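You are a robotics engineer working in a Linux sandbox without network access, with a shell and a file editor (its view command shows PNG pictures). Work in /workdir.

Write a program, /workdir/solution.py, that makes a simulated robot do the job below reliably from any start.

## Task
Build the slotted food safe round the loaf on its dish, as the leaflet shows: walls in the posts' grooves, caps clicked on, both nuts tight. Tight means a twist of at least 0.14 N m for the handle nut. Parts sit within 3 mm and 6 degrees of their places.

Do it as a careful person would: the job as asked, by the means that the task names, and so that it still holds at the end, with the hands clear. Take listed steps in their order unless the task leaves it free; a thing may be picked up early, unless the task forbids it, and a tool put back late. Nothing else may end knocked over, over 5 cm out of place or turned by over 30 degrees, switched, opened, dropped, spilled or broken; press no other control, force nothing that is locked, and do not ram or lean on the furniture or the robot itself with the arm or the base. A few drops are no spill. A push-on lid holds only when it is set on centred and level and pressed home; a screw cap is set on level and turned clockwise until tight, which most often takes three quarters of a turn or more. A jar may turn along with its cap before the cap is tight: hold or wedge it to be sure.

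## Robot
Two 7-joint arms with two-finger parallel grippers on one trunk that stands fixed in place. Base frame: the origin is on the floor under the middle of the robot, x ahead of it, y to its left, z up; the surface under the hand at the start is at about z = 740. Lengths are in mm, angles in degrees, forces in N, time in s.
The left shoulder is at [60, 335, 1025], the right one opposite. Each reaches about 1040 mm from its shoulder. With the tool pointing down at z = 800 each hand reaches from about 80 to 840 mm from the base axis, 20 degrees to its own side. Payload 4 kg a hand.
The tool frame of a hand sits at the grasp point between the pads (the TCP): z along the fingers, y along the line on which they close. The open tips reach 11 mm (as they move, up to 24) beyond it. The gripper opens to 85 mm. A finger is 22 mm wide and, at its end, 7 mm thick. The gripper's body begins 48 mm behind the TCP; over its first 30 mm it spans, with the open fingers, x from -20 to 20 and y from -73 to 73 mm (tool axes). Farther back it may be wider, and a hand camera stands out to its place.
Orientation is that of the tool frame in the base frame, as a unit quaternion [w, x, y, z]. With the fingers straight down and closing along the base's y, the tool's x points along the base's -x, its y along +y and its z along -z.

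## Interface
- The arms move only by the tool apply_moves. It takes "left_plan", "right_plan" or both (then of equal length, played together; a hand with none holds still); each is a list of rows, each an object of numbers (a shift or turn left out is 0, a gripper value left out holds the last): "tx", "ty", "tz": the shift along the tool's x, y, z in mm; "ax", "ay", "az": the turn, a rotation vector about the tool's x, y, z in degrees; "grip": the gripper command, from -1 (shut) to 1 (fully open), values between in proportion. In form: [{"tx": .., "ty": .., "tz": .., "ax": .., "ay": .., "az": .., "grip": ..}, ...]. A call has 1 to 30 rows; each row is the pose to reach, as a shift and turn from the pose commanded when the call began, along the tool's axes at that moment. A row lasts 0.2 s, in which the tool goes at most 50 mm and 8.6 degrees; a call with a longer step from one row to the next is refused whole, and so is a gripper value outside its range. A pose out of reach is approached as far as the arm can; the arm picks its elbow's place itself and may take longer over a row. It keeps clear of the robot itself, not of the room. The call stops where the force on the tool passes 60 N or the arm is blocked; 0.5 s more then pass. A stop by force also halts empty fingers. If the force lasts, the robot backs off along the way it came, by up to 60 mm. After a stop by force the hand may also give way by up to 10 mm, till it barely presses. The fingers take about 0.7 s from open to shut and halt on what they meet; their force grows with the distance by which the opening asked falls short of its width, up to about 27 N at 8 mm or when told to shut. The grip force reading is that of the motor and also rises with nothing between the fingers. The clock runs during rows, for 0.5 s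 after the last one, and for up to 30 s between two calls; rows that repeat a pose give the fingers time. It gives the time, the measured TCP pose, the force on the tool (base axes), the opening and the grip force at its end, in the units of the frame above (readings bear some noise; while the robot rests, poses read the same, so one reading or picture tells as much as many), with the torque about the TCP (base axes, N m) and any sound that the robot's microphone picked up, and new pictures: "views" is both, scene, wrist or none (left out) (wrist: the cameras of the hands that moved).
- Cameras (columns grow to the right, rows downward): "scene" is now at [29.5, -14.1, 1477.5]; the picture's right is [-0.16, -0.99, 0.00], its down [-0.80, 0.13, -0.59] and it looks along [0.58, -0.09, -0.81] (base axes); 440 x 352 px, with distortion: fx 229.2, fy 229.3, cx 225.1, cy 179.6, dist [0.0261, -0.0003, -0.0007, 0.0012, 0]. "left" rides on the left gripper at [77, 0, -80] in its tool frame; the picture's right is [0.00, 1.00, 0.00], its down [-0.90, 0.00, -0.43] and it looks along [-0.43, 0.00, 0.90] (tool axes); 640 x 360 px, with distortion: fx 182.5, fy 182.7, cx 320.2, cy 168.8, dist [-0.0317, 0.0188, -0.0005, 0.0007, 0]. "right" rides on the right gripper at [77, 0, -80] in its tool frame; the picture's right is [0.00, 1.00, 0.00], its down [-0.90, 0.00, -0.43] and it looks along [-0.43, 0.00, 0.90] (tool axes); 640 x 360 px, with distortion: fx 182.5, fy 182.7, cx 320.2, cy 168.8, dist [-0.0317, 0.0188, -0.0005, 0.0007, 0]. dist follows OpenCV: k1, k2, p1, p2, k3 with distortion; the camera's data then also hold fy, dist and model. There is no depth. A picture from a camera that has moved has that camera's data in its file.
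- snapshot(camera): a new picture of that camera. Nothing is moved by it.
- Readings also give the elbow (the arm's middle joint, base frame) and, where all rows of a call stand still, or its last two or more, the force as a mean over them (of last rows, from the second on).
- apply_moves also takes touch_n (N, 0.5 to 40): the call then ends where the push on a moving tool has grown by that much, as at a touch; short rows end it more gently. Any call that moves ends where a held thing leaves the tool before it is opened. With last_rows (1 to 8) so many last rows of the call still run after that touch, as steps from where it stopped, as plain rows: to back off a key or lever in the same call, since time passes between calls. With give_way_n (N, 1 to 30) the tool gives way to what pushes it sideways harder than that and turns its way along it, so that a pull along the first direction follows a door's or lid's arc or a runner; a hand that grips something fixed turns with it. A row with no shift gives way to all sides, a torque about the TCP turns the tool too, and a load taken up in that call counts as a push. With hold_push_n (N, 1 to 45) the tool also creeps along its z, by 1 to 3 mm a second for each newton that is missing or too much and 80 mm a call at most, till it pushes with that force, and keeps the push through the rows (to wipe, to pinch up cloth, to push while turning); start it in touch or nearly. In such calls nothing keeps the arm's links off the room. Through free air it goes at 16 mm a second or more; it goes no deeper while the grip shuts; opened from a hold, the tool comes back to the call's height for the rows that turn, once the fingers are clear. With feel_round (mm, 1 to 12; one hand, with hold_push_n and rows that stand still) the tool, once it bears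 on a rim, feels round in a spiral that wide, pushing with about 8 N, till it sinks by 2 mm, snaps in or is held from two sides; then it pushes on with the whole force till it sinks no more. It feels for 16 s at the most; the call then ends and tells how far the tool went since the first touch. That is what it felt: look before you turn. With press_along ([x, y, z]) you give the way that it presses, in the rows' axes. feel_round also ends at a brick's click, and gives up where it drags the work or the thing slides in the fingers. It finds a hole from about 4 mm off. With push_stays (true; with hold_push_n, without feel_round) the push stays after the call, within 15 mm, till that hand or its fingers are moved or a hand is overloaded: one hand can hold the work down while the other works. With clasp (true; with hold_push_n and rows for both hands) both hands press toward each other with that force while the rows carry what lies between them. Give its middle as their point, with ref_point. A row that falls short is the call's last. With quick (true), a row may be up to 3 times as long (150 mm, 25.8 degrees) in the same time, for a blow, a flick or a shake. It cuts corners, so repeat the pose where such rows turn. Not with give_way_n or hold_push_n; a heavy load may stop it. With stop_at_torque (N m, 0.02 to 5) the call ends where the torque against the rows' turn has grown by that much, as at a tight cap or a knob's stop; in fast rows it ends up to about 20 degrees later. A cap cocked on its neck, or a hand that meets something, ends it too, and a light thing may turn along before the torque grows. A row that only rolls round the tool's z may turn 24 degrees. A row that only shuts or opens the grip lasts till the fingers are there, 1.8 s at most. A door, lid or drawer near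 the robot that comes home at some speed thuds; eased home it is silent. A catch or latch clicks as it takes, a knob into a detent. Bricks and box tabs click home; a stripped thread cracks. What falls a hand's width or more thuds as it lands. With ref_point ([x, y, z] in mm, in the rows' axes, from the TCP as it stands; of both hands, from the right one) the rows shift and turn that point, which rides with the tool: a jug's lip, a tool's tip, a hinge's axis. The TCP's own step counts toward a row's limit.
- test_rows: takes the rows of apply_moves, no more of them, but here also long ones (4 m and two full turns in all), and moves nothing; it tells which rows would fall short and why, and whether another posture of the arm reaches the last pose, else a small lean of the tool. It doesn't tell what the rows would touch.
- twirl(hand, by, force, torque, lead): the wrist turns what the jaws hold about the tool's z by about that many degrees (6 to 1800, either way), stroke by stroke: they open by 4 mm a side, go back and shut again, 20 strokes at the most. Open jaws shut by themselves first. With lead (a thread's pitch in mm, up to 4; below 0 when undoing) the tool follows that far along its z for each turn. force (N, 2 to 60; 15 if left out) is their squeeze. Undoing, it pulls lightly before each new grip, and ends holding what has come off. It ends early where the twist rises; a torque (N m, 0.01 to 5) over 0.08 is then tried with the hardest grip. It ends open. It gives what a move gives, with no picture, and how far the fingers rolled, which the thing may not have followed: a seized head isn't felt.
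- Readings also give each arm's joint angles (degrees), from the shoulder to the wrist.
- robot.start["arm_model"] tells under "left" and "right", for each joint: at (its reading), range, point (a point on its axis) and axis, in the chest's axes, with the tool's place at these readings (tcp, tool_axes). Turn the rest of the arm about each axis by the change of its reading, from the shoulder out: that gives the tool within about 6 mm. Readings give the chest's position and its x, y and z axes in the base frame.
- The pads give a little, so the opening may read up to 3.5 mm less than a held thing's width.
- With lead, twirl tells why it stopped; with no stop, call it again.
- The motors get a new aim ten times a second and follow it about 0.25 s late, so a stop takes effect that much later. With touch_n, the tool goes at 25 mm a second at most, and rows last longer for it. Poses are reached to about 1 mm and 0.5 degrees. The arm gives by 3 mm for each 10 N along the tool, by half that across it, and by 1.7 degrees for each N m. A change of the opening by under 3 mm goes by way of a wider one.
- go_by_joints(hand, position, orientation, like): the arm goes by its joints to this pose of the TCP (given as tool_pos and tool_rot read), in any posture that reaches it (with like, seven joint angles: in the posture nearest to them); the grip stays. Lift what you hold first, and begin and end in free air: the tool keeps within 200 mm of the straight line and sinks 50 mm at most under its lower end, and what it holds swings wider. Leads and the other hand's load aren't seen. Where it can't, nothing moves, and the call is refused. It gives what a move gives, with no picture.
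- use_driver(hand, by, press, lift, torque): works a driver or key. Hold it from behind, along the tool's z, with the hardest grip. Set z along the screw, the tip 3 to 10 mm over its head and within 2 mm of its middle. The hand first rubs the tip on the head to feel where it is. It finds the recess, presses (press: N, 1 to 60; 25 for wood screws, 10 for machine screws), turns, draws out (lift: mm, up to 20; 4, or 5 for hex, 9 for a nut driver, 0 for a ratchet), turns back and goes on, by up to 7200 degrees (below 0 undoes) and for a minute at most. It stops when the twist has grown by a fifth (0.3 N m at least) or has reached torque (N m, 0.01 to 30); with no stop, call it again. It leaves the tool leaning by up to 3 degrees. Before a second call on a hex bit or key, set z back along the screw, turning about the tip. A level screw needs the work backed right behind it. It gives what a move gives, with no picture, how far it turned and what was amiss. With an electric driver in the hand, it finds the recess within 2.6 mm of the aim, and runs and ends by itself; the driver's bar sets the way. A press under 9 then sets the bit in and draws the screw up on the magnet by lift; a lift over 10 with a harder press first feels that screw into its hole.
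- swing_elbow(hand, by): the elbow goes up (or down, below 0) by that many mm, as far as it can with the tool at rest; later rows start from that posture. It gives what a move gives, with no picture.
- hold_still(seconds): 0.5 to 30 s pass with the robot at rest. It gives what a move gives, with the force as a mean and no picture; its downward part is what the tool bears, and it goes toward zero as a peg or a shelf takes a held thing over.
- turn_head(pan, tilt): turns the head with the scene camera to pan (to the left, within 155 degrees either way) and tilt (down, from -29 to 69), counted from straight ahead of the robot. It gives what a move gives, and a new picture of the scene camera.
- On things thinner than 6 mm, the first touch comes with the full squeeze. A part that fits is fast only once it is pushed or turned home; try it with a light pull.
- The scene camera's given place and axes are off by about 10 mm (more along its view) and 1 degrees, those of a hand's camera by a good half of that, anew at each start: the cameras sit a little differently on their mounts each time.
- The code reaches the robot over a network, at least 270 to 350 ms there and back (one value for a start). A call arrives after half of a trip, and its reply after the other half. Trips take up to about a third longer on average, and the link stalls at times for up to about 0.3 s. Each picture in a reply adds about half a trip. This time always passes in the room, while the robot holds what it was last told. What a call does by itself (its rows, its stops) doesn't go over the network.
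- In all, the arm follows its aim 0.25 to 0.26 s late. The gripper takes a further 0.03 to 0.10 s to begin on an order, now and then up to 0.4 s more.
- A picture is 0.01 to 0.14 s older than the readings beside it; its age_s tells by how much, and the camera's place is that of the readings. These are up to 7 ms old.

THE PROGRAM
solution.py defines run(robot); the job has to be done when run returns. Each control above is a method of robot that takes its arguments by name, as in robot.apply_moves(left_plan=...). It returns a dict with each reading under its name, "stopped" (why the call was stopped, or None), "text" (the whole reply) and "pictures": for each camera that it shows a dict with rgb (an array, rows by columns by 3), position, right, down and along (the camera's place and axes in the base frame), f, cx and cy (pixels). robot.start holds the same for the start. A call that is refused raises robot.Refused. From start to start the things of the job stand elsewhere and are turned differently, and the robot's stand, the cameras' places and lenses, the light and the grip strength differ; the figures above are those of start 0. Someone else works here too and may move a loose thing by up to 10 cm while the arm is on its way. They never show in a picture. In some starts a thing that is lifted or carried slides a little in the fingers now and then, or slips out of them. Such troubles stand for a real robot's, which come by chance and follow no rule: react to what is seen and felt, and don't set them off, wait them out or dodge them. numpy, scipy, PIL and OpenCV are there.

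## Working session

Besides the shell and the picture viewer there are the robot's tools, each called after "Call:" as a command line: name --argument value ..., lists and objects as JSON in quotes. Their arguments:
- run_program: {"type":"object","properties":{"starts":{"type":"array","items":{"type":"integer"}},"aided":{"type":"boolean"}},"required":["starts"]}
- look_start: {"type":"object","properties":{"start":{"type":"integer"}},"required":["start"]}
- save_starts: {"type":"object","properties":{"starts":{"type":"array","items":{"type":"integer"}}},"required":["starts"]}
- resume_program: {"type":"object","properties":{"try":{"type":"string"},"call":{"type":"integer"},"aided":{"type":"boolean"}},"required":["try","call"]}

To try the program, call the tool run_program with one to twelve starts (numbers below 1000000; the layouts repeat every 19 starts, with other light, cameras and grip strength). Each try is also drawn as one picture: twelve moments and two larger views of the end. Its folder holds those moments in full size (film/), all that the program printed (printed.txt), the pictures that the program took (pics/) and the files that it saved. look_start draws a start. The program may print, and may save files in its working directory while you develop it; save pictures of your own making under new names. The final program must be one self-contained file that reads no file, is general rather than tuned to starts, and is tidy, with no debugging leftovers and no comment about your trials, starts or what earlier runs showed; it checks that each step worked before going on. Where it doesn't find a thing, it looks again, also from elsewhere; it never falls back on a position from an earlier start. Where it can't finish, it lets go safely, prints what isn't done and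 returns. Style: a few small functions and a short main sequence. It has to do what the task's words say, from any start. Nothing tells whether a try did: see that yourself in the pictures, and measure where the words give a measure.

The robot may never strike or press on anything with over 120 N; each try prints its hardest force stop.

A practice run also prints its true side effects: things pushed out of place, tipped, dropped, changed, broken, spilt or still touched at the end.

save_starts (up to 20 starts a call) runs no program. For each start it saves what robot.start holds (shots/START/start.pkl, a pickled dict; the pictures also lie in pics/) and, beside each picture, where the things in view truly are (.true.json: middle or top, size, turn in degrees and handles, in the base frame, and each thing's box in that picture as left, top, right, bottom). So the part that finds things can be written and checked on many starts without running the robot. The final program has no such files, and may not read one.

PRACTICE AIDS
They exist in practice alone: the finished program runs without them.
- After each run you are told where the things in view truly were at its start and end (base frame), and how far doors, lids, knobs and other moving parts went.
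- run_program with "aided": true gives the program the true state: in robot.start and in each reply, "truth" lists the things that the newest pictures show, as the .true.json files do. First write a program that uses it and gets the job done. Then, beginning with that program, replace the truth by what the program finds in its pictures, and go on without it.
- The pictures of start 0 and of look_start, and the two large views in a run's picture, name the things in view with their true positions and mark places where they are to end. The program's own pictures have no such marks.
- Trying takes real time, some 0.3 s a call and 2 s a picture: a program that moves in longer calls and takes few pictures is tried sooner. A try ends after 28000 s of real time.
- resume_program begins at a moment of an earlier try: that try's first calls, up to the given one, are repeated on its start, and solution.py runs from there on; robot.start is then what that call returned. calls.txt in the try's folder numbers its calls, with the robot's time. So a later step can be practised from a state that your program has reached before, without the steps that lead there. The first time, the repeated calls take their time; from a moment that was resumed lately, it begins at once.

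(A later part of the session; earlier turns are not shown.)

```bash
cd /workdir && cat dev/harness.py build.py dev/x2.py dev/x3.py short.sh; cat dev/show.py; cat dev/t21.py dev/t22.py; head -c 600 dev/known.txt; tail -c 1200 dev/known.txt
```

```text
# ================================================================ development harness
import pickle, base64, time, traceback
np.set_printoptions(precision=2, suppress=True, linewidth=200)
KINDS = {k.name: k for k in [BASE, LEAFLET, PLANK, ROD, *STANDS.values(), *KIT]}
LOG = []
def log(*a):
    LOG.append(' '.join(f'{x:.2f}' if isinstance(x, float) else str(x) for x in a))
def vec(T): return np.r_[T[:3, 3], turn_of(T)]
class Spy:
    def __init__(s, robot, n=0): s.r, s.n, s.pics, s.cell = robot, n, [], None
    def __getattr__(s, name):
        f = getattr(s.r, name)
        if not callable(f) or name == 'Refused': return f
        def g(**k):
            r = f(**k); s.n += 1
            if name == 'snapshot':
                log(f'#{s.n} look', k['camera'])
                pic = r['pictures'][k['camera']]
                s.pics.append((s.n, k['camera'], {**pic, 'rgb': cv2.imencode('.webp', pic['rgb'], [cv2.IMWRITE_WEBP_QUALITY, 101])[1], 'opening': r.get(k['camera'] + '_opening')}, r.get('truth'), dump(s.cell) if s.cell else None))
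                return r
            side = k.get('hand') or ('left' if 'left_plan' in k else 'right')
            o = {a: b for a, b in k.items() if not a.endswith('_plan') and a not in ('hand', 'position', 'orientation', 'like')}
            rows = k.get(side + '_plan')
            if side + '_tool_pos' in r:
                log(f'#{s.n} t{r["time_s"]:.0f}', name[:5], side[0], len(rows) if rows else '', o or '', np.array(r[side + '_tool_pos']), 'F', np.array(r[side + '_force']),
                    'M', np.array(r[side + '_wrist_torque']), 'op', r[side + '_opening'], r[side + '_grasp_force'], (r['stopped'] or '').replace('the force on the tool changed by as much as was asked; the commanded pose now lies on the row\'s line, as far along as the tool got', 'TOUCH'),
                    *[f'{a}={r[a]}' for a in r if a not in STD and not a.startswith(('left', 'right', 'stopped'))])
            if name not in ('apply_moves', 'go_by_joints') or 'feel_round' in k: log('   TEXT', ' | '.join(l for l in r['text'].split('\n') if not l.startswith(('left_', 'right_', 'chest', 'head', 'time_s'))))
            return r
        return g
STD = {'stopped', 'text', 'time_s', 'chest position', 'chest axes', 'head pan, tilt', 'pictures', 'truth'}
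_fit = fit
def fit(shots, kind, T, *a, **k):
    F = _fit(shots, kind, T, *a, **k); R = F.at
    if len(shots) < 4 and not QUIET: log('   fit', kind.name, 'share', F.share, F.shown, 'shift', (R - T)[:3, 3].round(1), 'turn', turn_of(R @ inv(T)).round(1), 'at', R[:3, 3].round(1), 'yaw', yaw_of(R))
    return F
QUIET = []
_tumbled = fit_tumbled
def fit_tumbled(shots, kind, T):
    QUIET.append(1); F = _tumbled(shots, kind, T); QUIET.pop()
    log('   tumbled', kind.name, 'share', F.share, F.shown, 'mid', kind.middle(F.at).round(1), 'was', kind.middle(T).round(1), 'tilt', float(tilt_of(F.at)), 'yaw', yaw_of(F.at))
    return F
def plain(cell, v):
    if isinstance(v, Part): return ('part', cell.parts.index(v)) if v in cell.parts else ('newpart', {**v.__dict__, 'kind': v.kind.name})
    if isinstance(v, Camera): return ('camera', dict(v.__dict__))
    return ('v', v)
def dump(cell):
    return pickle.dumps(dict(parts=[{**p.__dict__, 'kind': p.kind.name} for p in cell.parts], n=cell.robot.n,
        cell={a: plain(cell, b) for a, b in cell.__dict__.items() if a not in ('robot', 'state', 'arms', 'parts')},
        arms=[{a: plain(cell, b) for a, b in arm.__dict__.items() if a != 'cell'} for arm in cell.arms]))
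def restore(robot, blob):
    d = pickle.loads(blob); cell = Cell.__new__(Cell); cell.robot, cell.state = robot, robot.start
    mk = lambda p: Part(**{**p, 'kind': KINDS[p['kind']]})
    cell.parts = [mk(p) for p in d['parts']]
    def un(t):
        if t[0] == 'part': return cell.parts[t[1]]
        if t[0] == 'newpart': return mk(t[1])
        if t[0] == 'camera':
            c = Camera(); c.__dict__.update(t[1]); return c
        return t[1]
    cell.__dict__.update({a: un(b) for a, b in d['cell'].items()})
    cell.arms = []
    for a in d['arms']:
        arm = Arm.__new__(Arm); arm.cell = cell; arm.__dict__.update({x: un(y) for x, y in a.items()}); cell.arms.append(arm)
    robot.n = d['n']
    return cell
CKS = {}
def ck(cell, tag):
    CKS[cell.robot.n] = (tag, dump(cell)); log('== CK', cell.robot.n, tag, f'wall {time.time() - T0:.0f} cpu {time.process_time():.0f}')
def run(robot):
    global T0
    T0 = time.time(); spy = Spy(robot)
    cell = restore(spy, base64.b64decode(CK)) if CK else Cell(spy)
    spy.cell = cell
    try: experiment(cell)
    except Exception as e:
        log(traceback.format_exc()); print('EXC', repr(e))
    finally:
        ck(cell, 'end')
        open('log.txt', 'w').write('\n'.join(LOG) + '\n'); pickle.dump(CKS, open('ck.pkl', 'wb')); pickle.dump(spy.pics, open('pics.pkl', 'wb'))
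import sys,glob,pickle,base64
# build.py EXPERIMENT [RUN CALL]
src=''.join(open(f).read() for f in sorted(glob.glob('/workdir/dev/[a-h]_*.py')))
if sys.argv[1]!='final':
    ck=None
    if len(sys.argv)>2:
        tag,blob=pickle.load(open(f'/workdir/runs/{sys.argv[2]}/ck.pkl','rb'))[int(sys.argv[3])]; ck=base64.b64encode(blob).decode(); print('from',tag)
    src+=open('/workdir/dev/harness.py').read()+f'CK = {ck!r}\n'+open(f'/workdir/dev/{sys.argv[1]}.py').read()
compile(src,'s','exec'); open('/workdir/solution.py','w').write(src)
def press(arm, goal):
    for push in (12, 20, 30, 40):
        arm.follow(line(arm.tool, raised(arm.tool, -14), 2), touch_n=push)
        log('PRESS', push, (arm.tool - goal)[:3, 3])
        if 'click' in arm.cell.state['text'] or (arm.tool - goal)[2, 3] < -3: break
    return 0
NUTS=[]
def screw(arm, goal):
    cell=arm.cell; ck(cell,'nut on'); arm.look(); NUTS.append(1)
    I=np.eye(4); R=lambda a: pose(turn=(0,0,a))
    arm.rows([I,R(-20),R(-40)],29); arm.jaws(0)
    for k in range(14):
        if len(NUTS)==1:
            stop=arm.rows([R(a) for a in np.arange(10,81,10)],hold_push_n=4,stop_at_torque=0.17)
        else:
            cell.state=cell.robot.twirl(hand=arm.side,by=80,force=30,torque=0.17,lead=1.5); stop=cell.state['stopped']
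        turned=turn_of(inv(goal)@arm.tool)[2]
        log('STROKE',k,turned,(arm.tool-goal)[:3,3])
        if k%4==0: arm.look()
        if stop or turned<25: break
        arm.rows([I]+[R(-(turned+40)*f) for f in (.25,.5,.75,1)],29)
        if len(NUTS)==1: arm.jaws(0)
    arm.look()
    return 0
def anchor(arm):
    T=arm.tool
    arm.cell.state=arm.cell.robot.go_by_joints(hand=arm.side,position=arm.read('tool_pos').tolist(),orientation=arm.read('tool_rot').tolist(),like=arm.read('joint angles').tolist())
def experiment(cell):
    if not CK:
        cell.survey()
        for p in cell.parts:
            if p.kind in (CAP,NUT): p.at=flat((*p.at[:2,3],cell.ground(p.at[:3,3])))
            if p.kind in (POST,WALL,DISH,ROOF): p.at[2,3]=BOARD
        ck(cell,'survey')
    for kind in PLACES:
        while vacant(cell,kind):
            m=Planner(cell).next_move(kind,vacant(cell,kind))
            log('MOVE',kind.name,m.arm.side,m.cost,vec(m.part.at),'->',vec(inv(cell.base)@m.goal),'grip',m.grip.cost)
            take(cell,m); put(cell,m)
            try: anchor(m.arm)
            except cell.robot.Refused as e: log('anchor refused',e)
            ck(cell,kind.name)
KNOWN=pickle.loads(base64.b64decode('gASVHQABAAAAAAB9lChLAChdlChHQHvQAAAAAABHQFymZmZmZmZHQJBlmZmZmZpHQHyszMzMzM1HwHI0zMzMzM1HQI/bMzMzMzNlXZQojARiYXNllIwWbnVtcHkuX2NvcmUubXVsdGlhcnJheZSMDF9yZWNvbnN0cnVjdJSTlIwFbnVtcHmUjAduZGFycmF5lJOUSwCFlEMBYpSHlFKUKEsBSwRLBIaUaAeMBWR0eXBllJOUjAJmOJSJiIeUUpQoSwOMATyUTk5OSv////9K/////0sAdJRiiUOA3eBfbkQnQ7/nc0mk///vPwAAAAAAAAAAN/w2NrBsg0Dmc0mk///vvxzhX25EJ0O/AAAAAAAAAAAbOrw/bjRlwAAAAAAAAAAAAAAAAAAAAAD+///////vPwAAAAAAcIdAAAAAAAAAAAAAAAAAAAAAAAAAAAAAAAAAAAAAAAAA8D+UdJRiiIeUjAdsZWFmbGV0lGgGaAlLAIWUaAuHlFKUKEsBSwRLBIaUaBOJQ4CZDKu7TWOoP4gUmBEhXew/dGPjqTl53T8AatCZrSWJQHRU8+gq9u+/b2DTuofxoj+FEOY00W6gPww6q4hxPmzA0R3Di9tdhz/a2dyEN4ndv7spBe/ZYuw/n0E57tQqh0AAAAAAAAAAAAAAAAAAAAAAAAAAAAAAAAAAAAAAAADwP5R0lGKJh5SMBHdhbGyUaAZoCUsAhZRoC4eUUpQoSwFLBEsEhpRoE4lDgCmoUhDh33k/AZ/X+dX/77/8y0V9fi87vxdMc7W2NHpAxwMIKNb/7z/1NgxF4d95P/eYDpxxGaK+50e0bxVoZUDlJ72ho4HKPvmWcE5MLzu/3yLP0f//7z8AAAAAAHCHQAAAAAAAAAAAAAAAAAAAAAAAAAAAAAAAAAAAAAAAAPA/lHSUYomHlGghaAZoCUsAhZRoC4eUUpQoSwFLBEsEhpRoE4lDgEx+4PJ9oVA/axcBIq72778rUFw+AmmoP87/QnU9o39Ajz1Z3P7/7z+u4WagBsxQPwBd3YamrCg/5LAtaDNQZUC30JiliA0vvzerdfb6aKg/g0FhLa/27z8AAAAAAHCHQAAAAAAAAAAAAAAAAAAAAAAAAAAAAAAAAAAAAAAAAPA/lHSUYomHlGghaAZoCUsAhZRoC4eUUpQoSwFLBEsEhp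RoE4lDgBKnERqyn1o/V4B3FZn277+8mHJoToKoP82FQTnA03xAkXAPKv3/7z/Ug7ckk8paPwRmHXEP3CY/n+9jkWJTZUBXxobB7Yswv3d/AbpCgqg/qwjv0pv27z8AAAAAAHCHQAAAAAAAAAAAAAAAAAAAAAAAAAAAAAAAAAAAAAAAAPA/lHSUYomHlGghaAZoCUsAhZRoC4eUUpQoSwFLBEsEhpRoE4lDgIW6xJsMGVO/YlSm6XP2778mhjx/VrSoP61WXYQzOYFA5Sffif7/7z/zm3yRe+1Sv1WZcSIQ3y8/ohlkQTJAZUBVjOcIKocov/OrGeFetKg/XbLpRnX27z8AAAAAAHCHQAAAAAAAAAAAAAAAAAAAAAAAAAAAAAAAAAAAAAAAAPA/lHSUYomHlIwEcG9zdJRoBmgJSwCFlGgLh5RSlChLAUsESwSGlGgTiUOAWKkd9FH+7z+ooe4Zi7yUvwAAAAAAAAAAsgO1kpdHe0Cooe4Zi7yUP1ipHfRR/u8/AAAAAAAAAACelLuPDoluwAAAAAAAAAAAAAAAAAAAAAAAAAAAAADwPxhD+JsmbodAAAAAAAAAAAAAAAAAAAAAAAAAAAAAAAAAAAAAAAAA8D+UdJRiiYeUaD5oBmgJSwCFlGgLh5RSlChLAUsESwSGlGgTiUOAGDE/9S9Tnz96y46EKvzvvwAAAAAAAAAAa6QxRVdCe0B6y46EKvzvPxgxP/UvU58/AAAAAAAAAAAOpdzzmT1nwAAAAAAAAAAAAAAAAAAAAAAAAAAAAADwP0kKzbuvbYdAAAAAAAAAAAAAAAAAAAAAAAAAAAAAAAAAAAAAAAAA8D+UdJRiiYeUaD5oBmgJSwCFlGgLh5RSlChLAUsESwSGlGgTiUOAtU8HH7jQjD8lCMJoMP/vPwAAAAAAAAAAoNch+O1De0AlCMJoMP/vv7VPBx+40Iw/AAAAAAAAAACKTPW0JFZRwAAAAAAAAAAAAAAAAAAAAAD////////vP9PdJIxUbIdAAAAAAAAAAAAAAAAAAAAAAAAAAAAAAAAAAAAAAAAA8D+UdJRiiYeUaD5oBmgJSwCFlGgLh5RSlChLAUsESwSGlGgTiUOAAOVlYvH/77/jPHZbkpVuvwAAAAAAAAAAHmUDM6ZEe0DVPXZbkpVuPwHlZWLx/++/AAAAAAAAAACQSZMOGNNfwAAAAAAAAAAAAAAAAAAAAAD////////vP0Lj6LBLbYdAAAAAAAAAAAAAAAAAAAAAAAAAAAAAAAAAAAAAAAAA8D+UdJRiiYeUjARyb29mlGgGaAlLAIWUaAuHlFKUKEsBSwRLBIaUaBOJQ4A2fFkRgAusP8iWgnii8+8/KTvUJqqGcD9in4cXCeeDQGJj552y8++/YYC4UPELrD/s9O1nvvFHv5HrreK8THnA5iTAqn0mT79GbUJtV1Zwv2JO5F7u/+8/iV+jxOtuh0AAAAAAAAAAAAAAAAAAAAAAAAAAAAAAAAAAAAAAAADwP5R0lGKJh5SMBGRpc2iUaAZoCUsAhZRoC4eUUpQoSwFLBEsEhpRoE4lDgCNa018dp+8/G6TX2vjNwr8AAAAAAAAAAET/ei64n3pAG6TX2vjNwj8kWtNfHafvPwAAAAAAAAAACCeDyQtYdMAAAAAAAAAAAAAAAAAAAAAAAgAAAAAA8D8BLOUSp26HQAAAAAAAAAAAAAAAAAAAAAAAAAAAAAAAAAAAAAAAAPA/lHSUYomHlIwEbG9hZpRoBmgJSwCFlGgLh5RSlChLAUsESwSGlGgTiUOAeiFTFk7mv7/r1Hhi37/vv4lqa8+M2YC/1d3PxANaekDfyp+n6r/vP2dWF9mm4b+/7vRv2uSzgb+2H60VPp5+wDiT6pBx7n4/1v7pNITsgr9nXlGrav/vPxsUKqBLYYdAAAAAAAAAAAAAAAAAAAAAAAAAAAAAAAAAAAAAAAAA8D+UdJRiiYeUjAZoYW5kbGWUaAZoCUsAhZRoC4eUUpQoSwFLBEsEhpRoE4lDgNypCtMJGOU/cQsZaSXu579nKsN2Ezm0Px1UWE4RgYNAfkbxAS/P5z/U8w4oLz7lP1M8NDTTW7M/RrKMBJhGcUCqB+aK0ua7v/TmVPE7SYI/oeUCqN7O7z+e8g1GvE+HQAAAAAAAAAAAAAAAAAAAAAAAAAAAAAAAAAAAAAAAAPA/lHSUYomHlIwDY2FwlGgGaAlLAIWUaAuHlFKUKEsBSwRLBIaUaBCMAmY4lImIh5RSlChLA2gUTk5OSv////9K/////0sAdJRiiUOAAAAAAAAA8D8AAAAAAAAAAAAAAAAAAAAAWcmvg1mdgkAAAAAAAAAAAAAAAAAAAPA/AAAAAAAAAACMmUZvVCpDwAAAAAAAAAAAAAAAAAAAAA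AAAAAAAADwPwAAAAAAcIdAAAAAAAAAAAAAAAAAAAAAAAAAAAAAAAAAAAAAAAAA8D+UdJRiiYeUaHtoBmgJSwCFlGgLh5RSlChLAUsESwSGlGiCiUOAAAAAAAAA8D8AAAAAAAAAAAAAAAAAAAAAMgnr+O8thkAAAAAAAAAAAAAAAAAAAPA/AAAAAAAAAAC2Nh7V8bpBwAAAAAAAAAAAAAAAAAAAAAAAAAAAAADwPwAAAAAAcIdAAAAAAAAAAAAAAAAAAAAAAAAAAAAAAAAAAAAAAAAA8D+UdJRiiYeUaHtoBmgJSwCFlGgLh5RSlChLAUsESwSGlGiCiUOAAAAAAAAA8D8AAAAAAAAAAAAAAAAAAAAAcjFlfxISfkAAAAAAAAAAAAAAAAAAAPA/AAAAAAAAAAAeXl9F8pZMQAAAAAAAAAAAAAAAAAAAAAAAAAAAAADwPwAAAAAAcIdAAAAAAAAAAAAAAAAAAAAAAAAAAAAAAAAAAAAAAAAA8D+UdJRiiYeUaHtoBmgJSwCFlGgLh5RSlChLAUsESwSGlGiCiUOAAAAAAAAA8D8AAAAAAAAAAAAAAAAAAAAAcmOaaGd2gkAAAAAAAAAAAAAAAAAAAPA/AAAAAAAAAABQwcPmdO1lQAAAAAAAAAAAAAAAAAAAAAAAAAAAAADwPwAAAAAAcIdAAAAAAAAAAAAAAAAAAAAAAAAAAAAAAAAAAAAAAAAA8D+UdJRiiYeUjANudXSUaAZoCUsAhZRoC4eUUpQoSwFLBEsEhpRogolDgAAAAAAAAPA/AAAAAAAAAAAAAAAAAAAAAA2Aai/WOYdAAAAAAAAAAAAAAAAAAADwPwAAAAAAAAAALInnVwy7YkAAAAAAAAAAAAAAAAAAAAAAAAAAAAAA8D8AAAAAAHCHQAAAAAAAAAAAAAAAAAAAAAAAAAAAAAAAAAAAAAAAAPA/lHSUYomHlGicaAZoCUsAhZRoC4eUUpQoSwFLBEsEhpRogolDgAAAAAAAAPA/AAAAAAAAAAAAAAAAAAAAALCa0qzie3dAAAAAAAAAAAAAAAAAAADwPwAAAAAAAAAAnPGOZE+rWsAAAAAAAAAAAAAAAAAAAAAAAAAAAAAA8D8AAAAAAHCHQAAAAAAAAAAAAAAAAAAAAAAAAAAAAAAAAAAAAAAAAPA/lHSUYomHlIwDcm9klGgGaAlLAIWUaAuHlFKUKEsBSwRLBIaUaBOJQ4Dd4F9uRCdDv+dzSaT//+8/AAAAAAAAAAATmG5nVsSFQOZzSaT//++/HOFfbkQnQ78AAAAAAAAAAJXUIEXVlW7AAAAAAAAAAAAAAAAAAAAAAP7//////+8/AAAAAABwh0AAAAAAAAAAAAAAAAAAAAAAAAAAAAAAAAAAAAAAAADwP5R0lGKIh5Roq2gGaAlLAIWUaAuHlFKUKEsBSwRLBIaUaBOJQ4Dd4F9uRCdDv+dzSaT//+8/AAAAAAAAAADWIpD3CcWFQOZzSaT//++/HOFfbkQnQ78AAAAAAAAAAFiVu/Wqq1fAAAAAAAAAAAAAAAAAAAAAAP7//////+8/AAAAAABwh0AAAAAAAAAAAAAAAAAAAAAAAAAAAAAAAAAAAAAAAADwP5R0lGKIh5Roq2gGaAlLAIWUaAuHlFKUKEsBSwRLBIaUaBOJQ4Dd4F9uRCdDv+dzSaT//+8/AAAAAAAAAABbYP8EChWBQOZzSaT//++/HOFfbkQnQ78AAAAAAAAAAEI/r3QOplfAAAAAAAAAAAAAAAAAAAAAAP7//////+8/AAAAAABwh0AAAAAAAAAAAAAAAAAAAAAAAAAAAAAAAAAAAAAAAADwP5R0lGKIh5Roq2gGaAlLAIWUaAuHlFKUKEsBSwRLBIaUaBOJQ4Dd4F9uRCdDv+dzSaT//+8/AAAAAAAAAACY1d10VhSBQOZzSaT//++/HOFfbkQnQ78AAAAAAAAAAIqpmgQHk27AAAAAAAAAAAAAAAAAAAAAAP7//////+8/AAAAAABwh0AAAAAAAAAAAAAAAAAAAAAAAAAAAAAAAAAAAAAAAADwP5R0lGKIh5SMBHJhY2uUaAZoCUsAhZRoC4eUUpQoSwFLBEsEhpRogolDgIA2UxDh33k/aLMIKNb/778AAAAAAAAAABdMc7W2NHpAaLMIKNb/7z+ANlMQ4d95PwAAAAAAAAAA50e0bxVoZUAAAAAAAAAAAAAAAAAAAAAA////////7z8AAAAAAHCHQAAAAAAAAAAAAAAAAAAAAAAAAAAAAAAAAAAAAAAAAPA/lHSUYomHlGjIaAZoCUsAhZRoC4eUUpQoSwFLBEsEhpRogolDgAAWtfp9oVA/S1xq6/7/778AAAAAAAAAAM7/QnU9o39AS1xq6/7/7z8AFrX6faFQPwAAAA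AAAAAA5LAtaDNQZUAAAAAAAAAAAAAAAAAAAAAAAAAAAAAA8D8AAAAAAHCHQAAAAAAAAAAAAAAAAAAAAAAAAAAAAAAAAAAAAAAAAPA/lHSUYomHlGjIaAZoCUsAhZRoC4eUUpQoSwFLBEsEhpRogolDgABUTiiyn1o/WxIsO/3/778AAAAAAAAAAM2FQTnA03xAWxIsO/3/7z8AVE4osp9aPwAAAAAAAAAAn+9jkWJTZUAAAAAAAAAAAAAAAAAAAAAAAAAAAAAA8D8AAAAAAHCHQAAAAAAAAAAAAAAAAAAAAAAAAAAAAAAAAAAAAAAAAPA/lHSUYomHlGjIaAZoCUsAhZRoC4eUUpQoSwFLBEsEhpRogolDgAD2YKEMGVO/dqRFk/7/778AAAAAAAAAAK1WXYQzOYFAdqRFk/7/7z8A9mChDBlTvwAAAAAAAAAAohlkQTJAZUAAAAAAAAAAAAAAAAAAAAAAAAAAAAAA8D8AAAAAAHCHQAAAAAAAAAAAAAAAAAAAAAAAAAAAAAAAAAAAAAAAAPA/lHSUYomHlIwDcGlulGgGaAlLAIWUaAuHlFKUKEsBSwRLBIaUaIKJQ4BYqR30Uf7vP6ih7hmLvJS/AAAAAAAAAACyA7WSl0d7QKih7hmLvJQ/WKkd9FH+7z8AAAAAAAAAAJ6Uu48OiW7AAAAAAAAAAAAAAAAAAAAAAAAAAAAAAPA/GEP4myZuh0AAAAAAAAAAAAAAAAAAAAAAAAAAAAAAAAAAAAAAAADwP5R0lGKJh5Ro5WgGaAlLAIWUaAuHlFKUKEsBSwRLBIaUaIKJQ4AwMT/1L1OfP3vLjoQq/O+/AAAAAAAAAABrpDFFV0J7QHvLjoQq/O8/MDE/9S9Tnz8AAAAAAAAAAA6l3POZPWfAAAAAAAAAAAAAAAAAAAAAAAAAAAAAAPA/SQrNu69th0AAAAAAAAAAAAAAAAAAAAAAAAAAAAAAAAAAAAAAAADwP5R0lGKJh5Ro5WgGaAlLAIWUaAuHlFKUKEsBSwRLBIaUaIKJQ4DATwcfuNCMPyUIwmgw/+8/AAAAAAAAAACg1yH47UN7QCUIwmgw/++/wE8HH7jQjD8AAAAAAAAAgIpM9bQkVlHAAAAAAAAAAIAAAAAAAAAAAP///////+8/090kjFRsh0AAAAAAAAAAAAAAAAAAAAAAAAAAAAAAAAAAAAAAAADwP5R0lGKJh5Ro5WgGaAlLAIWUaAuHlFKUKEsBSwRLBIaUaIKJQ4AE5WVi8f/vv28/dluSlW6/AAAAAAAAAAAeZQMzpkR7QG8/dluSlW4/BOVlYvH/778AAAAAAAAAAJBJkw4Y01/AAAAAAAAAAAAAAAAAAAAAAAEAAAAAAPA/QuPosEtth0AAAAAAAAAAAAAAAAAAAAAAAAAAAAAAAAAAAAAAAADwP5R0lGKJh5RlaAZoCUsAhZRoC4eUUpQoSwFLBEsEhpRoE4lDgP2xNRbaEVY/AzftGP7/7z8AAAAAAAAAAKGRs8K6iIFAAzftGP7/77/9sTUW2hFWPwAAAAAAAAAAcrxgSp1AZcAAAAAAAAAAAAAAAAAAAAAA////////7z8AAAAAACCHQAAAAAAAAAAAAAAAAAAAAAAAAAAAAAAAAAAAAAAAAPA/lHSUYm< truncated 145455 characters >mZmR8Bg+ZmZmZmaR0CP3AAAAAAAZV2UKGgDaAZoCUsAhZRoC4eUUpQoSwFLBEsEhpRoEIwCZjiUiYiHlFKUKEsDaBROTk5K/////0r/////SwB0lGKJQ4CRsIV5rCFev0fzFnT8/+8/AAAAAAAAAADoVKlo2Hl9QEXzFnT8/++/qLCFeawhXr8AAAAAAAAAABfAwkD3szTAAAAAAAAAAAAAAAAAAAAAAP3//////+8/AAAAAABwh0AAAAAAAAAAAAAAAAAAAAAAAAAAAAAAAAAAAAAAAADwP5R0lGKIh5RoGWgGaAlLAIWUaAuHlFKUKEsBSwRLBIaUasATAACJQ4B1P7DaFym9v88emQ1HZuw/5LFHaw+U3D82XPhQ3rGEQL6waSP+ye+/U1ZCyRGNuL+UwteSDxSwvxLytWTpvUbAoEWU0Gpzir9spwyGCtncv8zRZEvWj+w/8UDo9pIdh0AAAAAAAAAAAAAAAAAAAAAAAAAAAAAAAAAAAAAAAADwP5R0lGKJh5RoIWgGaAlLAIWUaAuHlFKUKEsBSwRLBIaUasATAACJQ4D461bY7HBzP+K/mZZo/++/sD/eVrqbhr8nB+JYJuBwQHLZIF/o/+8/D5a5tX5xcz+FZFkS6yP4vlLA9OPTFXRA7Kp+SYTFEz9UD8T6mpuGv6/lKzaA/+8/AAAAAABwh0AAAAAAAAAAAAAAAAAAAAAAAA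AAAAAAAAAAAAAAAADwP5R0lGKJh5RoIWgGaAlLAIWUaAuHlFKUKEsBSwRLBIaUasATAACJQ4CLGkFL1j5RP5CCBn2q9++/tEeKFzMVpz9605oMnHdzQEJeBcn+/+8/Sq3bXt5kUT/B79DiOTknPzzvofhjBXRAaQgeazB5Lb91izf1KxWnP6ZhTJ6r9+8/AAAAAABwh0AAAAAAAAAAAAAAAAAAAAAAAAAAAAAAAAAAAAAAAADwP5R0lGKJh5RoIWgGaAlLAIWUaAuHlFKUKEsBSwRLBIaUasATAACJQ4Bgw3JBVXA9P7f8Si+v9e+/ZNk6mHCvqT8m0uTDMEJ2QE1Y/7r//+8/Ev9XOrgsPj+8qz0crdIrPxQSCQLu/XNA59oh18DQLr//+8Qtba+pP/Nialmv9e8/AAAAAABwh0AAAAAAAAAAAAAAAAAAAAAAAAAAAAAAAAAAAAAAAADwP5R0lGKJh5RoIWgGaAlLAIWUaAuHlFKUKEsBSwRLBIaUasATAACJQ4Dc+9Ca1PFHP2muXe1u9e+/BkXm3Xv+qT99slZ5iBJ5QPccimD//+8/sUoTqk1SSD/vsqhTNzgrP/QTepkc93NAt/QvMdQPML9vC9dEdv6pP0HHS3Fv9e8/AAAAAABwh0AAAAAAAAAAAAAAAAAAAAAAAAAAAAAAAAAAAAAAAADwP5R0lGKJh5RoPmgGaAlLAIWUaAuHlFKUKEsBSwRLBIaUasATAACJQ4Dy5B8kr6aNPz6e/zAk/++/AAAAAAAAAACR79+Tf+ZxQD6e/zAk/+8/8uQfJK+mjT8AAAAAAAAAAJFOvkqxE0LAAAAAAAAAAAAAAAAAAAAAAAAAAAAAAPA/+ueADr5wh0AAAAAAAAAAAAAAAAAAAAAAAAAAAAAAAAAAAAAAAADwP5R0lGKJh5RoPmgGaAlLAIWUaAuHlFKUKEsBSwRLBIaUasATAACJQ4B/ClnDy3+Av62SZvG7/+8/AAAAAAAAAADCuVDs2N9xQK2SZvG7/++/fwpZw8t/gL8AAAAAAAAAABm0GNjX6FNAAAAAAAAAAAAAAAAAAAAAAP///////+8/e0PdkvJth0AAAAAAAAAAAAAAAAAAAAAAAAAAAAAAAAAAAAAAAADwP5R0lGKJh5RoPmgGaAlLAIWUaAuHlFKUKEsBSwRLBIaUasATAACJQ4BXRFDJGv3vv+koFpQLOZu/AAAAAAAAAAAyKvo7TuJxQOkoFpQLOZs/V0RQyRr9778AAAAAAAAAABc6s3iS2DVAAAAAAAAAAAAAAAAAAAAAAP///////+8/wyDuWVRsh0AAAAAAAAAAAAAAAAAAAAAAAAAAAAAAAAAAAAAAAADwP5R0lGKJh5RoPmgGaAlLAIWUaAuHlFKUKEsBSwRLBIaUasATAACJQ4BeR+B6rP/vP53n3bcVR4I/AAAAAAAAAAATlVXLgeFxQJ3n3bcVR4K/Xkfgeqz/7z8AAAAAAAAAAB6o47XjkVfAAAAAAAAAAAAAAAAAAAAAAAAAAAAAAPA/tKyb7Kpzh0AAAAAAAAAAAAAAAAAAAAAAAAAAAAAAAAAAAAAAAADwP5R0lGKJh5RoW2gGaAlLAIWUaAuHlFKUKEsBSwRLBIaUasATAACJQ4BQX9vhMV2rP5W2HKUl9O8/6/2A13VUeD98/XG3t2R+QEzyPhIh9O+/fpFy8dhhqz9dAi7SsYV4v4o9n1fw7W/AW7XnDrfJeb9yMErD6/t2v4UcF2u1/+8/hU0jfPJrh0AAAAAAAAAAAAAAAAAAAAAAAAAAAAAAAAAAAAAAAADwP5R0lGKJh5RoY2gGaAlLAIWUaAuHlFKUKEsBSwRLBIaUasATAACJQ4CgmWkcvNzvP4BSTNZsure/AAAAAAAAAADQxTU2e+hxQIBSTNZsurc/oZlpHLzc7z8AAAAAAAAAAHopee1/7mbAAAAAAAAAAAAAAAAAAAAAAAAAAAAAAPA/t71PH1Rwh0AAAAAAAAAAAAAAAAAAAAAAAAAAAAAAAAAAAAAAAADwP5R0lGKJh5Roa2gGaAlLAIWUaAuHlFKUKEsBSwRLBIaUasATAACJQ4CwDpmKOYzvv/DjkPbSZ8W/MQZu9v9thD9H03Lbe4ZwQMzdZ5l2b8U/NYuBzk2I77//LiMlMc+fP3+K/mnZ6nTAvFjXav37cj9DU/s2A4mgP/QRg4aj++8/jce2sgZ5h0AAAAAAAAAAAAAAAAAAAAAAAAAAAAAAAAAAAAAAAADwP5R0lGKJh5Roc2gGaAlLAIWUaAuHlFKUKEsBSwRLBIaUasATAACJQ4B1UbLem2HsP33UpR0GkN2/sIyxfZEqcD/OEgMq16KCQCFDfEDVSt0/ypFicx4o7D+hL2JCUlfAPzk98yzEGHxAO1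pvuI34r79tngp4HYa8v8VUWk7nvO8/manz22Q0h0AAAAAAAAAAAAAAAAAAAAAAAAAAAAAAAAAAAAAAAADwP5R0lGKJh5Roe2gGaAlLAIWUaAuHlFKUKEsBSwRLBIaUaIKJQ4AAAAAAAADwPwAAAAAAAAAAAAAAAAAAAADihnkJeGB+QAAAAAAAAAAAAAAAAAAA8D8AAAAAAAAAAAaFj8XBPGRAAAAAAAAAAAAAAAAAAAAAAAAAAAAAAPA/AAAAAABwh0AAAAAAAAAAAAAAAAAAAAAAAAAAAAAAAAAAAAAAAADwP5R0lGKJh5Roe2gGaAlLAIWUaAuHlFKUKEsBSwRLBIaUaIKJQ4AAAAAAAADwPwAAAAAAAAAAAAAAAAAAAABBi45ZBJp7QAAAAAAAAAAAAAAAAAAA8D8AAAAAAAAAAMrX8hfY12JAAAAAAAAAAAAAAAAAAAAAAAAAAAAAAPA/AAAAAABwh0AAAAAAAAAAAAAAAAAAAAAAAAAAAAAAAAAAAAAAAADwP5R0lGKJh5Roe2gGaAlLAIWUaAuHlFKUKEsBSwRLBIaUaIKJQ4AAAAAAAADwPwAAAAAAAAAAAAAAAAAAAAD7aPgYU4B7QAAAAAAAAAAAAAAAAAAA8D8AAAAAAAAAAGcZXih3BXNAAAAAAAAAAAAAAAAAAAAAAAAAAAAAAPA/AAAAAABwh0AAAAAAAAAAAAAAAAAAAAAAAAAAAAAAAAAAAAAAAADwP5R0lGKJh5Roe2gGaAlLAIWUaAuHlFKUKEsBSwRLBIaUaIKJQ4AAAAAAAADwPwAAAAAAAAAAAAAAAAAAAAAxeC4kkYh1QAAAAAAAAAAAAAAAAAAA8D8AAAAAAAAAAICdLVVSOylAAAAAAAAAAAAAAAAAAAAAAAAAAAAAAPA/AAAAAABwh0AAAAAAAAAAAAAAAAAAAAAAAAAAAAAAAAAAAAAAAADwP5R0lGKJh5RonGgGaAlLAIWUaAuHlFKUKEsBSwRLBIaUaIKJQ4AAAAAAAADwPwAAAAAAAAAAAAAAAAAAAABT4NeG1VFqQAAAAAAAAAAAAAAAAAAA8D8AAAAAAAAAAGyrY3AIuWVAAAAAAAAAAAAAAAAAAAAAAAAAAAAAAPA/AAAAAAAgh0AAAAAAAAAAAAAAAAAAAAAAAAAAAAAAAAAAAAAAAADwP5R0lGKJh5RonGgGaAlLAIWUaAuHlFKUKEsBSwRLBIaUaIKJQ4AAAAAAAADwPwAAAAAAAAAAAAAAAAAAAADoB/nwmyV2QAAAAAAAAAAAAAAAAAAA8D8AAAAAAAAAAI4aT60JZ05AAAAAAAAAAAAAAAAAAAAAAAAAAAAAAPA/AAAAAABwh0AAAAAAAAAAAAAAAAAAAAAAAAAAAAAAAAAAAAAAAADwP5R0lGKJh5Roq2gGaAlLAIWUaAuHlFKUKEsBSwRLBIaUasATAACJQ4CRsIV5rCFev0fzFnT8/+8/AAAAAAAAAACAZSR20ROBQEXzFnT8/++/qLCFeawhXr8AAAAAAAAAALu8vZnP9VfAAAAAAAAAAAAAAAAAAAAAAP3//////+8/AAAAAABwh0AAAAAAAAAAAAAAAAAAAAAAAAAAAAAAAAAAAAAAAADwP5R0lGKIh5Roq2gGaAlLAIWUaAuHlFKUKEsBSwRLBIaUasATAACJQ4CRsIV5rCFev0fzFnT8/+8/AAAAAAAAAAALTIZtBhaBQEXzFnT8/++/qLCFeawhXr8AAAAAAAAAALJQmnxYFEtAAAAAAAAAAAAAAAAAAAAAAP3//////+8/AAAAAABwh0AAAAAAAAAAAAAAAAAAAAAAAAAAAAAAAAAAAAAAAADwP5R0lGKIh5Roq2gGaAlLAIWUaAuHlFKUKEsBSwRLBIaUasATAACJQ4CRsIV5rCFev0fzFnT8/+8/AAAAAAAAAADQ3gnlDcx4QEXzFnT8/++/qLCFeawhXr8AAAAAAAAAAF65uPKnN0tAAAAAAAAAAAAAAAAAAAAAAP3//////+8/AAAAAABwh0AAAAAAAAAAAAAAAAAAAAAAAAAAAAAAAAAAAAAAAADwP5R0lGKIh5Roq2gGaAlLAIWUaAuHlFKUKEsBSwRLBIaUasATAACJQ4CRsIV5rCFev0fzFnT8/+8/AAAAAAAAAAC6EUb2o8d4QEXzFnT8/++/qLCFeawhXr8AAAAAAAAAAGWIrt4n5FfAAAAAAAAAAAAAAAAAAAAAAP3//////+8/AAAAAABwh0AAAAAAAAAAAAAAAAAAAAAAAAAAAAAAAAAAAAAAAADwP5R0lGKIh5RoyGgGaAlLAIWUaAuHlFKUKEsBSwRLBIaUaIKJQ4CAakTZ7HBzP1XCp2Do/++/AAAAAAAAAAAnB+JYJuBwQFXCp2Do/+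8/gGpE2exwcz8AAAAAAAAAAFLA9OPTFXRAAAAAAAAAAAAAAAAAAAAAAP///////+8/AAAAAABwh0AAAAAAAAAAAAAAAAAAAAAAAAAAAAAAAAAAAAAAAADwP5R0lGKJh5RoyGgGaAlLAIWUaAuHlFKUKEsBSwRLBIaUaIKJQ4AAr5FS1j5RPyAXmNb+/++/AAAAAAAAAAB605oMnHdzQCAXmNb+/+8/AK+RUtY+UT8AAAAAAAAAADzvofhjBXRAAAAAAAAAAAAAAAAAAAAAAAAAAAAAAPA/AAAAAABwh0AAAAAAAAAAAAAAAAAAAAAAAAAAAAAAAAAAAAAAAADwP5R0lGKJh5RoyGgGaAlLAIWUaAuHlFKUKEsBSwRLBIaUaIKJQ4AAIBlPVXA9P+e11cn//++/AAAAAAAAAAAm0uTDMEJ2QOe11cn//+8/ACAZT1VwPT8AAAAAAAAAABQSCQLu/XNAAAAAAAAAAAAAAAAAAAAAAAAAAAAAAPA/AAAAAABwh0AAAAAAAAAAAAAAAAAAAAAAAAAAAAAAAAAAAAAAAADwP5R0lGKJh5RoyGgGaAlLAIWUaAuHlFKUKEsBSwRLBIaUaIKJQ4AAnOGm1PFHP7rUqXD//++/AAAAAAAAAAB9slZ5iBJ5QLrUqXD//+8/AJzhptTxRz8AAAAAAAAAAPQTepkc93NAAAAAAAAAAAAAAAAAAAAAAP///////+8/AAAAAABwh0AAAAAAAAAAAAAAAAAAAAAAAAAAAAAAAAAAAAAAAADwP5R0lGKJh5Ro5WgGaAlLAIWUaAuHlFKUKEsBSwRLBIaUaIKJQ4CA5B8kr6aNPz+e/zAk/++/AAAAAAAAAACR79+Tf+ZxQD+e/zAk/+8/gOQfJK+mjT8AAAAAAAAAAJFOvkqxE0LAAAAAAAAAAAAAAAAAAAAAAAAAAAAAAPA/+ueADr5wh0AAAAAAAAAAAAAAAAAAAAAAAAAAAAAAAAAAAAAAAADwP5R0lGKJh5Ro5WgGaAlLAIWUaAuHlFKUKEsBSwRLBIaUaIKJQ4AAClnDy3+Av66SZvG7/+8/AAAAAAAAAADCuVDs2N9xQK6SZvG7/++/AApZw8t/gL8AAAAAAAAAgBm0GNjX6FNAAAAAAAAAAIAAAAAAAAAAAAAAAAAAAPA/e0PdkvJth0AAAAAAAAAAAAAAAAAAAAAAAAAAAAAAAAAAAAAAAADwP5R0lGKJh5Ro5WgGaAlLAIWUaAuHlFKUKEsBSwRLBIaUaIKJQ4BXRFDJGv3vv7AoFpQLOZu/AAAAAAAAAAAyKvo7TuJxQLAoFpQLOZs/V0RQyRr9778AAAAAAAAAABc6s3iS2DVAAAAAAAAAAAAAAAAAAAAAAP///////+8/wyDuWVRsh0AAAAAAAAAAAAAAAAAAAAAAAAAAAAAAAAAAAAAAAADwP5R0lGKJh5Ro5WgGaAlLAIWUaAuHlFKUKEsBSwRLBIaUaIKJQ4BeR+B6rP/vP53n3bcVR4I/AAAAAAAAAAATlVXLgeFxQJ3n3bcVR4K/Xkfgeqz/7z8AAAAAAAAAgB6o47XjkVfAAAAAAAAAAIAAAAAAAAAAAAAAAAAAAPA/tKyb7Kpzh0AAAAAAAAAAAAAAAAAAAAAAAAAAAAAAAAAAAAAAAADwP5R0lGKJh5RlaAZoCUsAhZRoC4eUUpQoSwFLBEsEhpRqwBMAAIlDgOQdRaEepg0/UDwk////7z8AAAAAAAAAADN0/+2EqXlAUDwk////77/kHUWhHqYNPwAAAAAAAAAAsAIzyXQLNcAAAAAAAAAAAAAAAAAAAAAAAAAAAAAA8D8AAAAAACCHQAAAAAAAAAAAAAAAAAAAAAAAAAAAAAAAAAAAAAAAAPA/lHSUYmq8EwAAXZQoaAZoCUsAhZRoC4eUUpQoSwFLBEsEhpRqDwEAAIlDgBIJttvq/+8/Y/IFIy2gcb8F/AYSzANVv5YNrRcd4g3AFdVN4dyncT+lyNugyf/vP7Re6VxhoHc/sepE+wGp0T8RBYeljJtUP07BguEdpne/tvvrYtv/7z+MQYYmkDL4PwAAAAAAAAAAAAAAAAAAAAAAAAAAAAAAAAAAAAAAAPA/lHSUYmgGaAlLAIWUaAuHlFKUKEsBSwKFlGoPAQAAiUMQCtej9CYkpL8UrkdhjdSqP5R0lGKGlGgGaAlLAIWUaAuHlFKUKEsBSwRLBIaUag8BAACJQ4DI4OGPx//vPxmo5I5WAXU/Cw/e2Cx9dT/VEbhyE1YHQA8fLrDfBHW/T8XL+OP/7z8QuyDPOKBEP/DKTlRSFw9A50L7hbd5db8y7CEj64FFvyhLLrni/+8/WishcvjKJkAAAAAAAAAAAAAAAAAAAAAAAAAAAAAAAAAAAAAAAADwP5R0lG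JoBmgJSwCFlGgLh5RSlChLAUsChZRqDwEAAIlDEML1KBz9+MO/CtejcO48uz+UdJRihpRldJR1Lg=='))

def skip_survey(cell):
    st=cell.robot.start; key=np.r_[st['left_tool_pos'],st['right_tool_pos']]
    n=min(KNOWN,key=lambda n:norm(key-KNOWN[n][0])); _,parts,board,base,cams=KNOWN[n]; log('known',n)
    cell.parts=[Part(KINDS[a],b,c) for a,b,c in parts]; cell.board=Part(PLANK,board); cell.base=base
    for arm,(m,c) in zip(cell.arms,cams): arm.camera.mount,arm.camera.cast=m,c
    for arm in cell.arms[::-1]: arm.unwind()
    return n
T3={2:[(730,280),(302,-158)],3:[(262,213)],4:[(212,175)],5:[(259,-77)],6:[(478,403),(611,382)],18:[(214,-88)],9:[(204,-101)],32:[(421,384),(580,362)],12:[(492,26),(325,284)]}
def peer(cell,point):
    def stops(arm):
        out=[]
        for yaw in range(0,360,30):
            T=arm.within_reach(pointing_down(point+55*UP,yaw))
            while cell.room([T],hand_points(34))<15: T=raised(T,15)
            if arm.strain(T)<=1.001: out.append(T)
        return sorted(out,key=arm.twist)
    arm=min(cell.arms,key=lambda a:np.sort([a.strain(pointing_down(point+55*UP,y)) for y in range(0,360,30)])[:8].sum())
    s=stops(arm); log('stops',len(s))
    for T in [s[len(s)//8],s[len(s)//2],s[-1-len(s)//8]]:
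        arm.travel(T,34); arm.look()
def experiment(cell):
    n=skip_survey(cell)
    for xy in T3[n]:
        p=min(cell.parts,key=lambda p:norm(p.at[:2,3]-xy)); log('TARGET',p.kind.name,p.at[:3,3])
        peer(cell,p.at[:3,3])
#!/bin/bash
# short.sh RUN : the log without plain moves
sed -e 's/ M \[[^]]*\]//' -e 's/stopped in row \([0-9]*\) ([a-z]* hand): TOUCH/TOUCH@\1/' -e "s/{'touch_n': /{t/" -e 's/  */ /g' -e 's/\[ /[/g' -e 's/ \]/]/g' /workdir/runs/$1/log.txt | grep -v -E '^#[0-9]+ look' | cut -c1-${2:-260}
exec(open('/workdir/lib.py').read()); exec(open('/workdir/dev/harness.py').read())
import sys,re
class Rb: start={}; n=0
NAMES={'wall':'slotted wall','post':'corner post','roof':'slotted roof','dish':'cake dish','loaf':'carrot cake loaf','handle':'bow handle','cap':'rod cap','nut':'handle nut','base':'food safe base'}
def true_of(s,kind,T):
    mid=carry(T,UP*{'base':55,'roof':11}.get(kind.name,kind.size[2]/2)); c=[t for t in s.truth or [] if t['name']==NAMES[kind.name] and norm(mid-t['centre'])<20]
    return np.r_[mid-c[0]['centre'],wrap(yaw_of(T)-c[0]['yaw'],kind.period) if kind.period else 0,tilt_of(T),c[0]['tilt']].round(1) if c else None
def shots_of(run):
    out={}; ops={}; op={}
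    for l in open(f'/workdir/runs/{run}/log.txt'):
        m=re.match(r'#(\d+) t\d+ \S+ ([lr]) .* op ([\d.]+)',l)
        if m: op[m[2]]=float(m[3])
        m=re.match(r'#(\d+) look (.)',l)
        if m: ops[int(m[1])]=op.get(m[2],85)
    for n,side,pic,truth,blob in pickle.load(open(f'/workdir/runs/{run}/pics.pkl','rb')):
        if pic['rgb'].ndim<3: pic['rgb']=cv2.imdecode(pic['rgb'],1)
        cell=restore(Rb(),blob); arm=cell.arms[side=='left']; s=Shot(pic,arm.camera); s.cell,s.arm,s.truth=cell,arm,truth; out[n]=s
        if arm.held: arm.held.at=s.tool@arm.in_hand
        s.things=[Part(p.kind,p.at) for p in cell.parts]+[Part(hand(round(ops.get(n,85))),s.tool)]
    return out
if __name__=='__main__':
    S=shots_of(sys.argv[1]); ims=[]
    for n in map(int,sys.argv[2:]):
        s=S[n]; items=[(s.arm.held.kind,s.tool@s.arm.in_hand)] if s.arm.held else []
        im=draw(s,items,2)[100:,340:940]; im=(255*(im/255.)**0.7).astype(np.uint8); cv2.putText(im,str(n),(5,25),0,0.8,(255,255,0),2); ims.append(im)
    tile(ims,min(len(ims),3))
exec(open('/workdir/dev/show.py').read().split("if __name__")[0])
ims=[]
for n in (2,3,4,5,6,18,9,32,12):
    S=list(shots_of(f'015_start{n}').values())
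    tg=[np.array(list(map(float,re.findall(r'-?\d+\.\d*',l)))) for l in open(f'runs/015_start{n}/log.txt') if l.startswith('TARGET')]
    for i,p in enumerate(tg):
        sh=S[3*i:3*i+3]; part=min(sh[0].cell.parts,key=lambda q:norm(q.at[:3,3]-p))
        for s in sh: s.things=[t for t in s.things if norm(t.at[:3,3]-p)>1]+[s.cell.board]
        for pair in ((0,1),(1,2),(0,2)):
            t=time.time(); F=_tumbled([sh[k] for k in pair],part.kind,part.at)
            print(n,part.kind.name,pair,round(F.share,2),F.shown,part.kind.middle(F.at).round(1),'axis',F.at[:3,2],round(tilt_of(F.at)),'low',round(carry(F.at,part.kind.skin)[:,2].min(),1),round(time.time()-t,1))
        for s in sh:
            im=draw(s,[(part.kind,F.at)],5,'auto',10); cv2.putText(im,f'{n}',(3,15),0,0.5,(255,255,0),1); ims.append(im)
tile(ims,9,size=(170,170))
exec(open('/workdir/dev/show.py').read().split("if __name__")[0])
ims=[]
P={3:[(258.5,217.5,746)],9:[(209.5,-104.2,746)],32:[(421.4,384.9,746),(579.8,361.7,756)],12:[(492.3,25.6,756),(323,290.4,756)],6:[(477.5,402.4,748)],5:[(260,-77,750)]}
for n,tg in P.items():
    S=list(shots_of(f'015_start{n}').values())
    for i,p in enumerate(tg):
        for s in S[3*i:3*i+3]:
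            p=np.array(p); ims.append(crop(s,p,26,160)); rgb=s.rgb
            u=s.project((p+(0,6,6))[None])[0].round().astype(int); r=s.ratios-s.camera.cast
            print(n,'rgb',rgb[u[1],u[0]],'red,blue',r[u[1],u[0]],'bg',r[u[1],u[0]+22],r[u[1]+22,u[0]],'cast',s.camera.cast)
            s.rgb=np.dstack([s.likeness('green' if n==6 else 'yellow')*255]*3); ims.append(crop(s,p,26,160)); s.rgb=rgb
tile(ims,6)
KNOWN=pickle.loads(base64.b64decode('gASVHQABAAAAAAB9lChLAChdlChHQHvQAAAAAABHQFymZmZmZmZHQJBlmZmZmZpHQHyszMzMzM1HwHI0zMzMzM1HQI/bMzMzMzNlXZQojARiYXNllIwWbnVtcHkuX2NvcmUubXVsdGlhcnJheZSMDF9yZWNvbnN0cnVjdJSTlIwFbnVtcHmUjAduZGFycmF5lJOUSwCFlEMBYpSHlFKUKEsBSwRLBIaUaAeMBWR0eXBllJOUjAJmOJSJiIeUUpQoSwOMATyUTk5OSv////9K/////0sAdJRiiUOA3eBfbkQnQ7/nc0mk///vPwAAAAAAAAAAN/w2NrBsg0Dmc0mk///vvxzhX25EJ0O/AAAAAAAAAAAbOrw/bjRlwAAAAAAAAAAAAAAAAAAAAAD+///////vPwAAAAAAcIdAAAAAAAAAAAAAAAAAAAAAAAAAAAAAAAAAAAAAAAAA8D+UdJRiiIeUjAdsZWFmbGV0lGgGaAlLAIWUaAuHlFKUKEsBSwRLBIaUaBOJQ4CZDKu7TWOoP4gUmBEhXew/dGPjqTl53T8AatCZrSWDwk////7z8AAAAAAAAAADN0/+2EqXlAUDwk////77/kHUWhHqYNPwAAAAAAAAAAsAIzyXQLNcAAAAAAAAAAAAAAAAAAAAAAAAAAAAAA8D8AAAAAACCHQAAAAAAAAAAAAAAAAAAAAAAAAAAAAAAAAAAAAAAAAPA/lHSUYmq8EwAAXZQoaAZoCUsAhZRoC4eUUpQoSwFLBEsEhpRqDwEAAIlDgBIJttvq/+8/Y/IFIy2gcb8F/AYSzANVv5YNrRcd4g3AFdVN4dyncT+lyNugyf/vP7Re6VxhoHc/sepE+wGp0T8RBYeljJtUP07BguEdpne/tvvrYtv/7z+MQYYmkDL4PwAAAAAAAAAAAAAAAAAAAAAAAAAAAAAAAAAAAAAAAPA/lHSUYmgGaAlLAIWUaAuHlFKUKEsBSwKFlGoPAQAAiUMQCtej9CYkpL8UrkdhjdSqP5R0lGKGlGgGaAlLAIWUaAuHlFKUKEsBSwRLBIaUag8BAACJQ4DI4OGPx//vPxmo5I5WAXU/Cw/e2Cx9dT/VEbhyE1YHQA8fLrDfBHW/T8XL+OP/7z8QuyDPOKBEP/DKTlRSFw9A50L7hbd5db8y7CEj64FFvyhLLrni/+8/WishcvjKJkAAAAAAAAAAAAAAAAAAAAAAAAAAAAAAAAAAAAAAAADwP5R0lGJoBmgJSwCFlGgLh5RSlChLAUsChZRqDwEAAIlDEML1KBz9+MO/CtejcO48uz+UdJRihpRldJR1Lg=='))

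def skip_survey(cell):
    st=cell.robot.start; key=np.r_[st['left_tool_pos'],st['right_tool_pos']]
    n=min(KNOWN,key=lambda n:norm(key-KNOWN[n][0])); _,parts,board,base,cams=KNOWN[n]; log('known',n)
    cell.parts=[Part(KINDS[a],b,c) for a,b,c in parts]; cell.board=Part(PLANK,board); cell.base=base
    for arm,(m,c) in zip(cell.arms,cams): arm.camera.mount,arm.camera.cast=m,c
    for arm in cell.arms[::-1]: arm.unwind()
    return n
```

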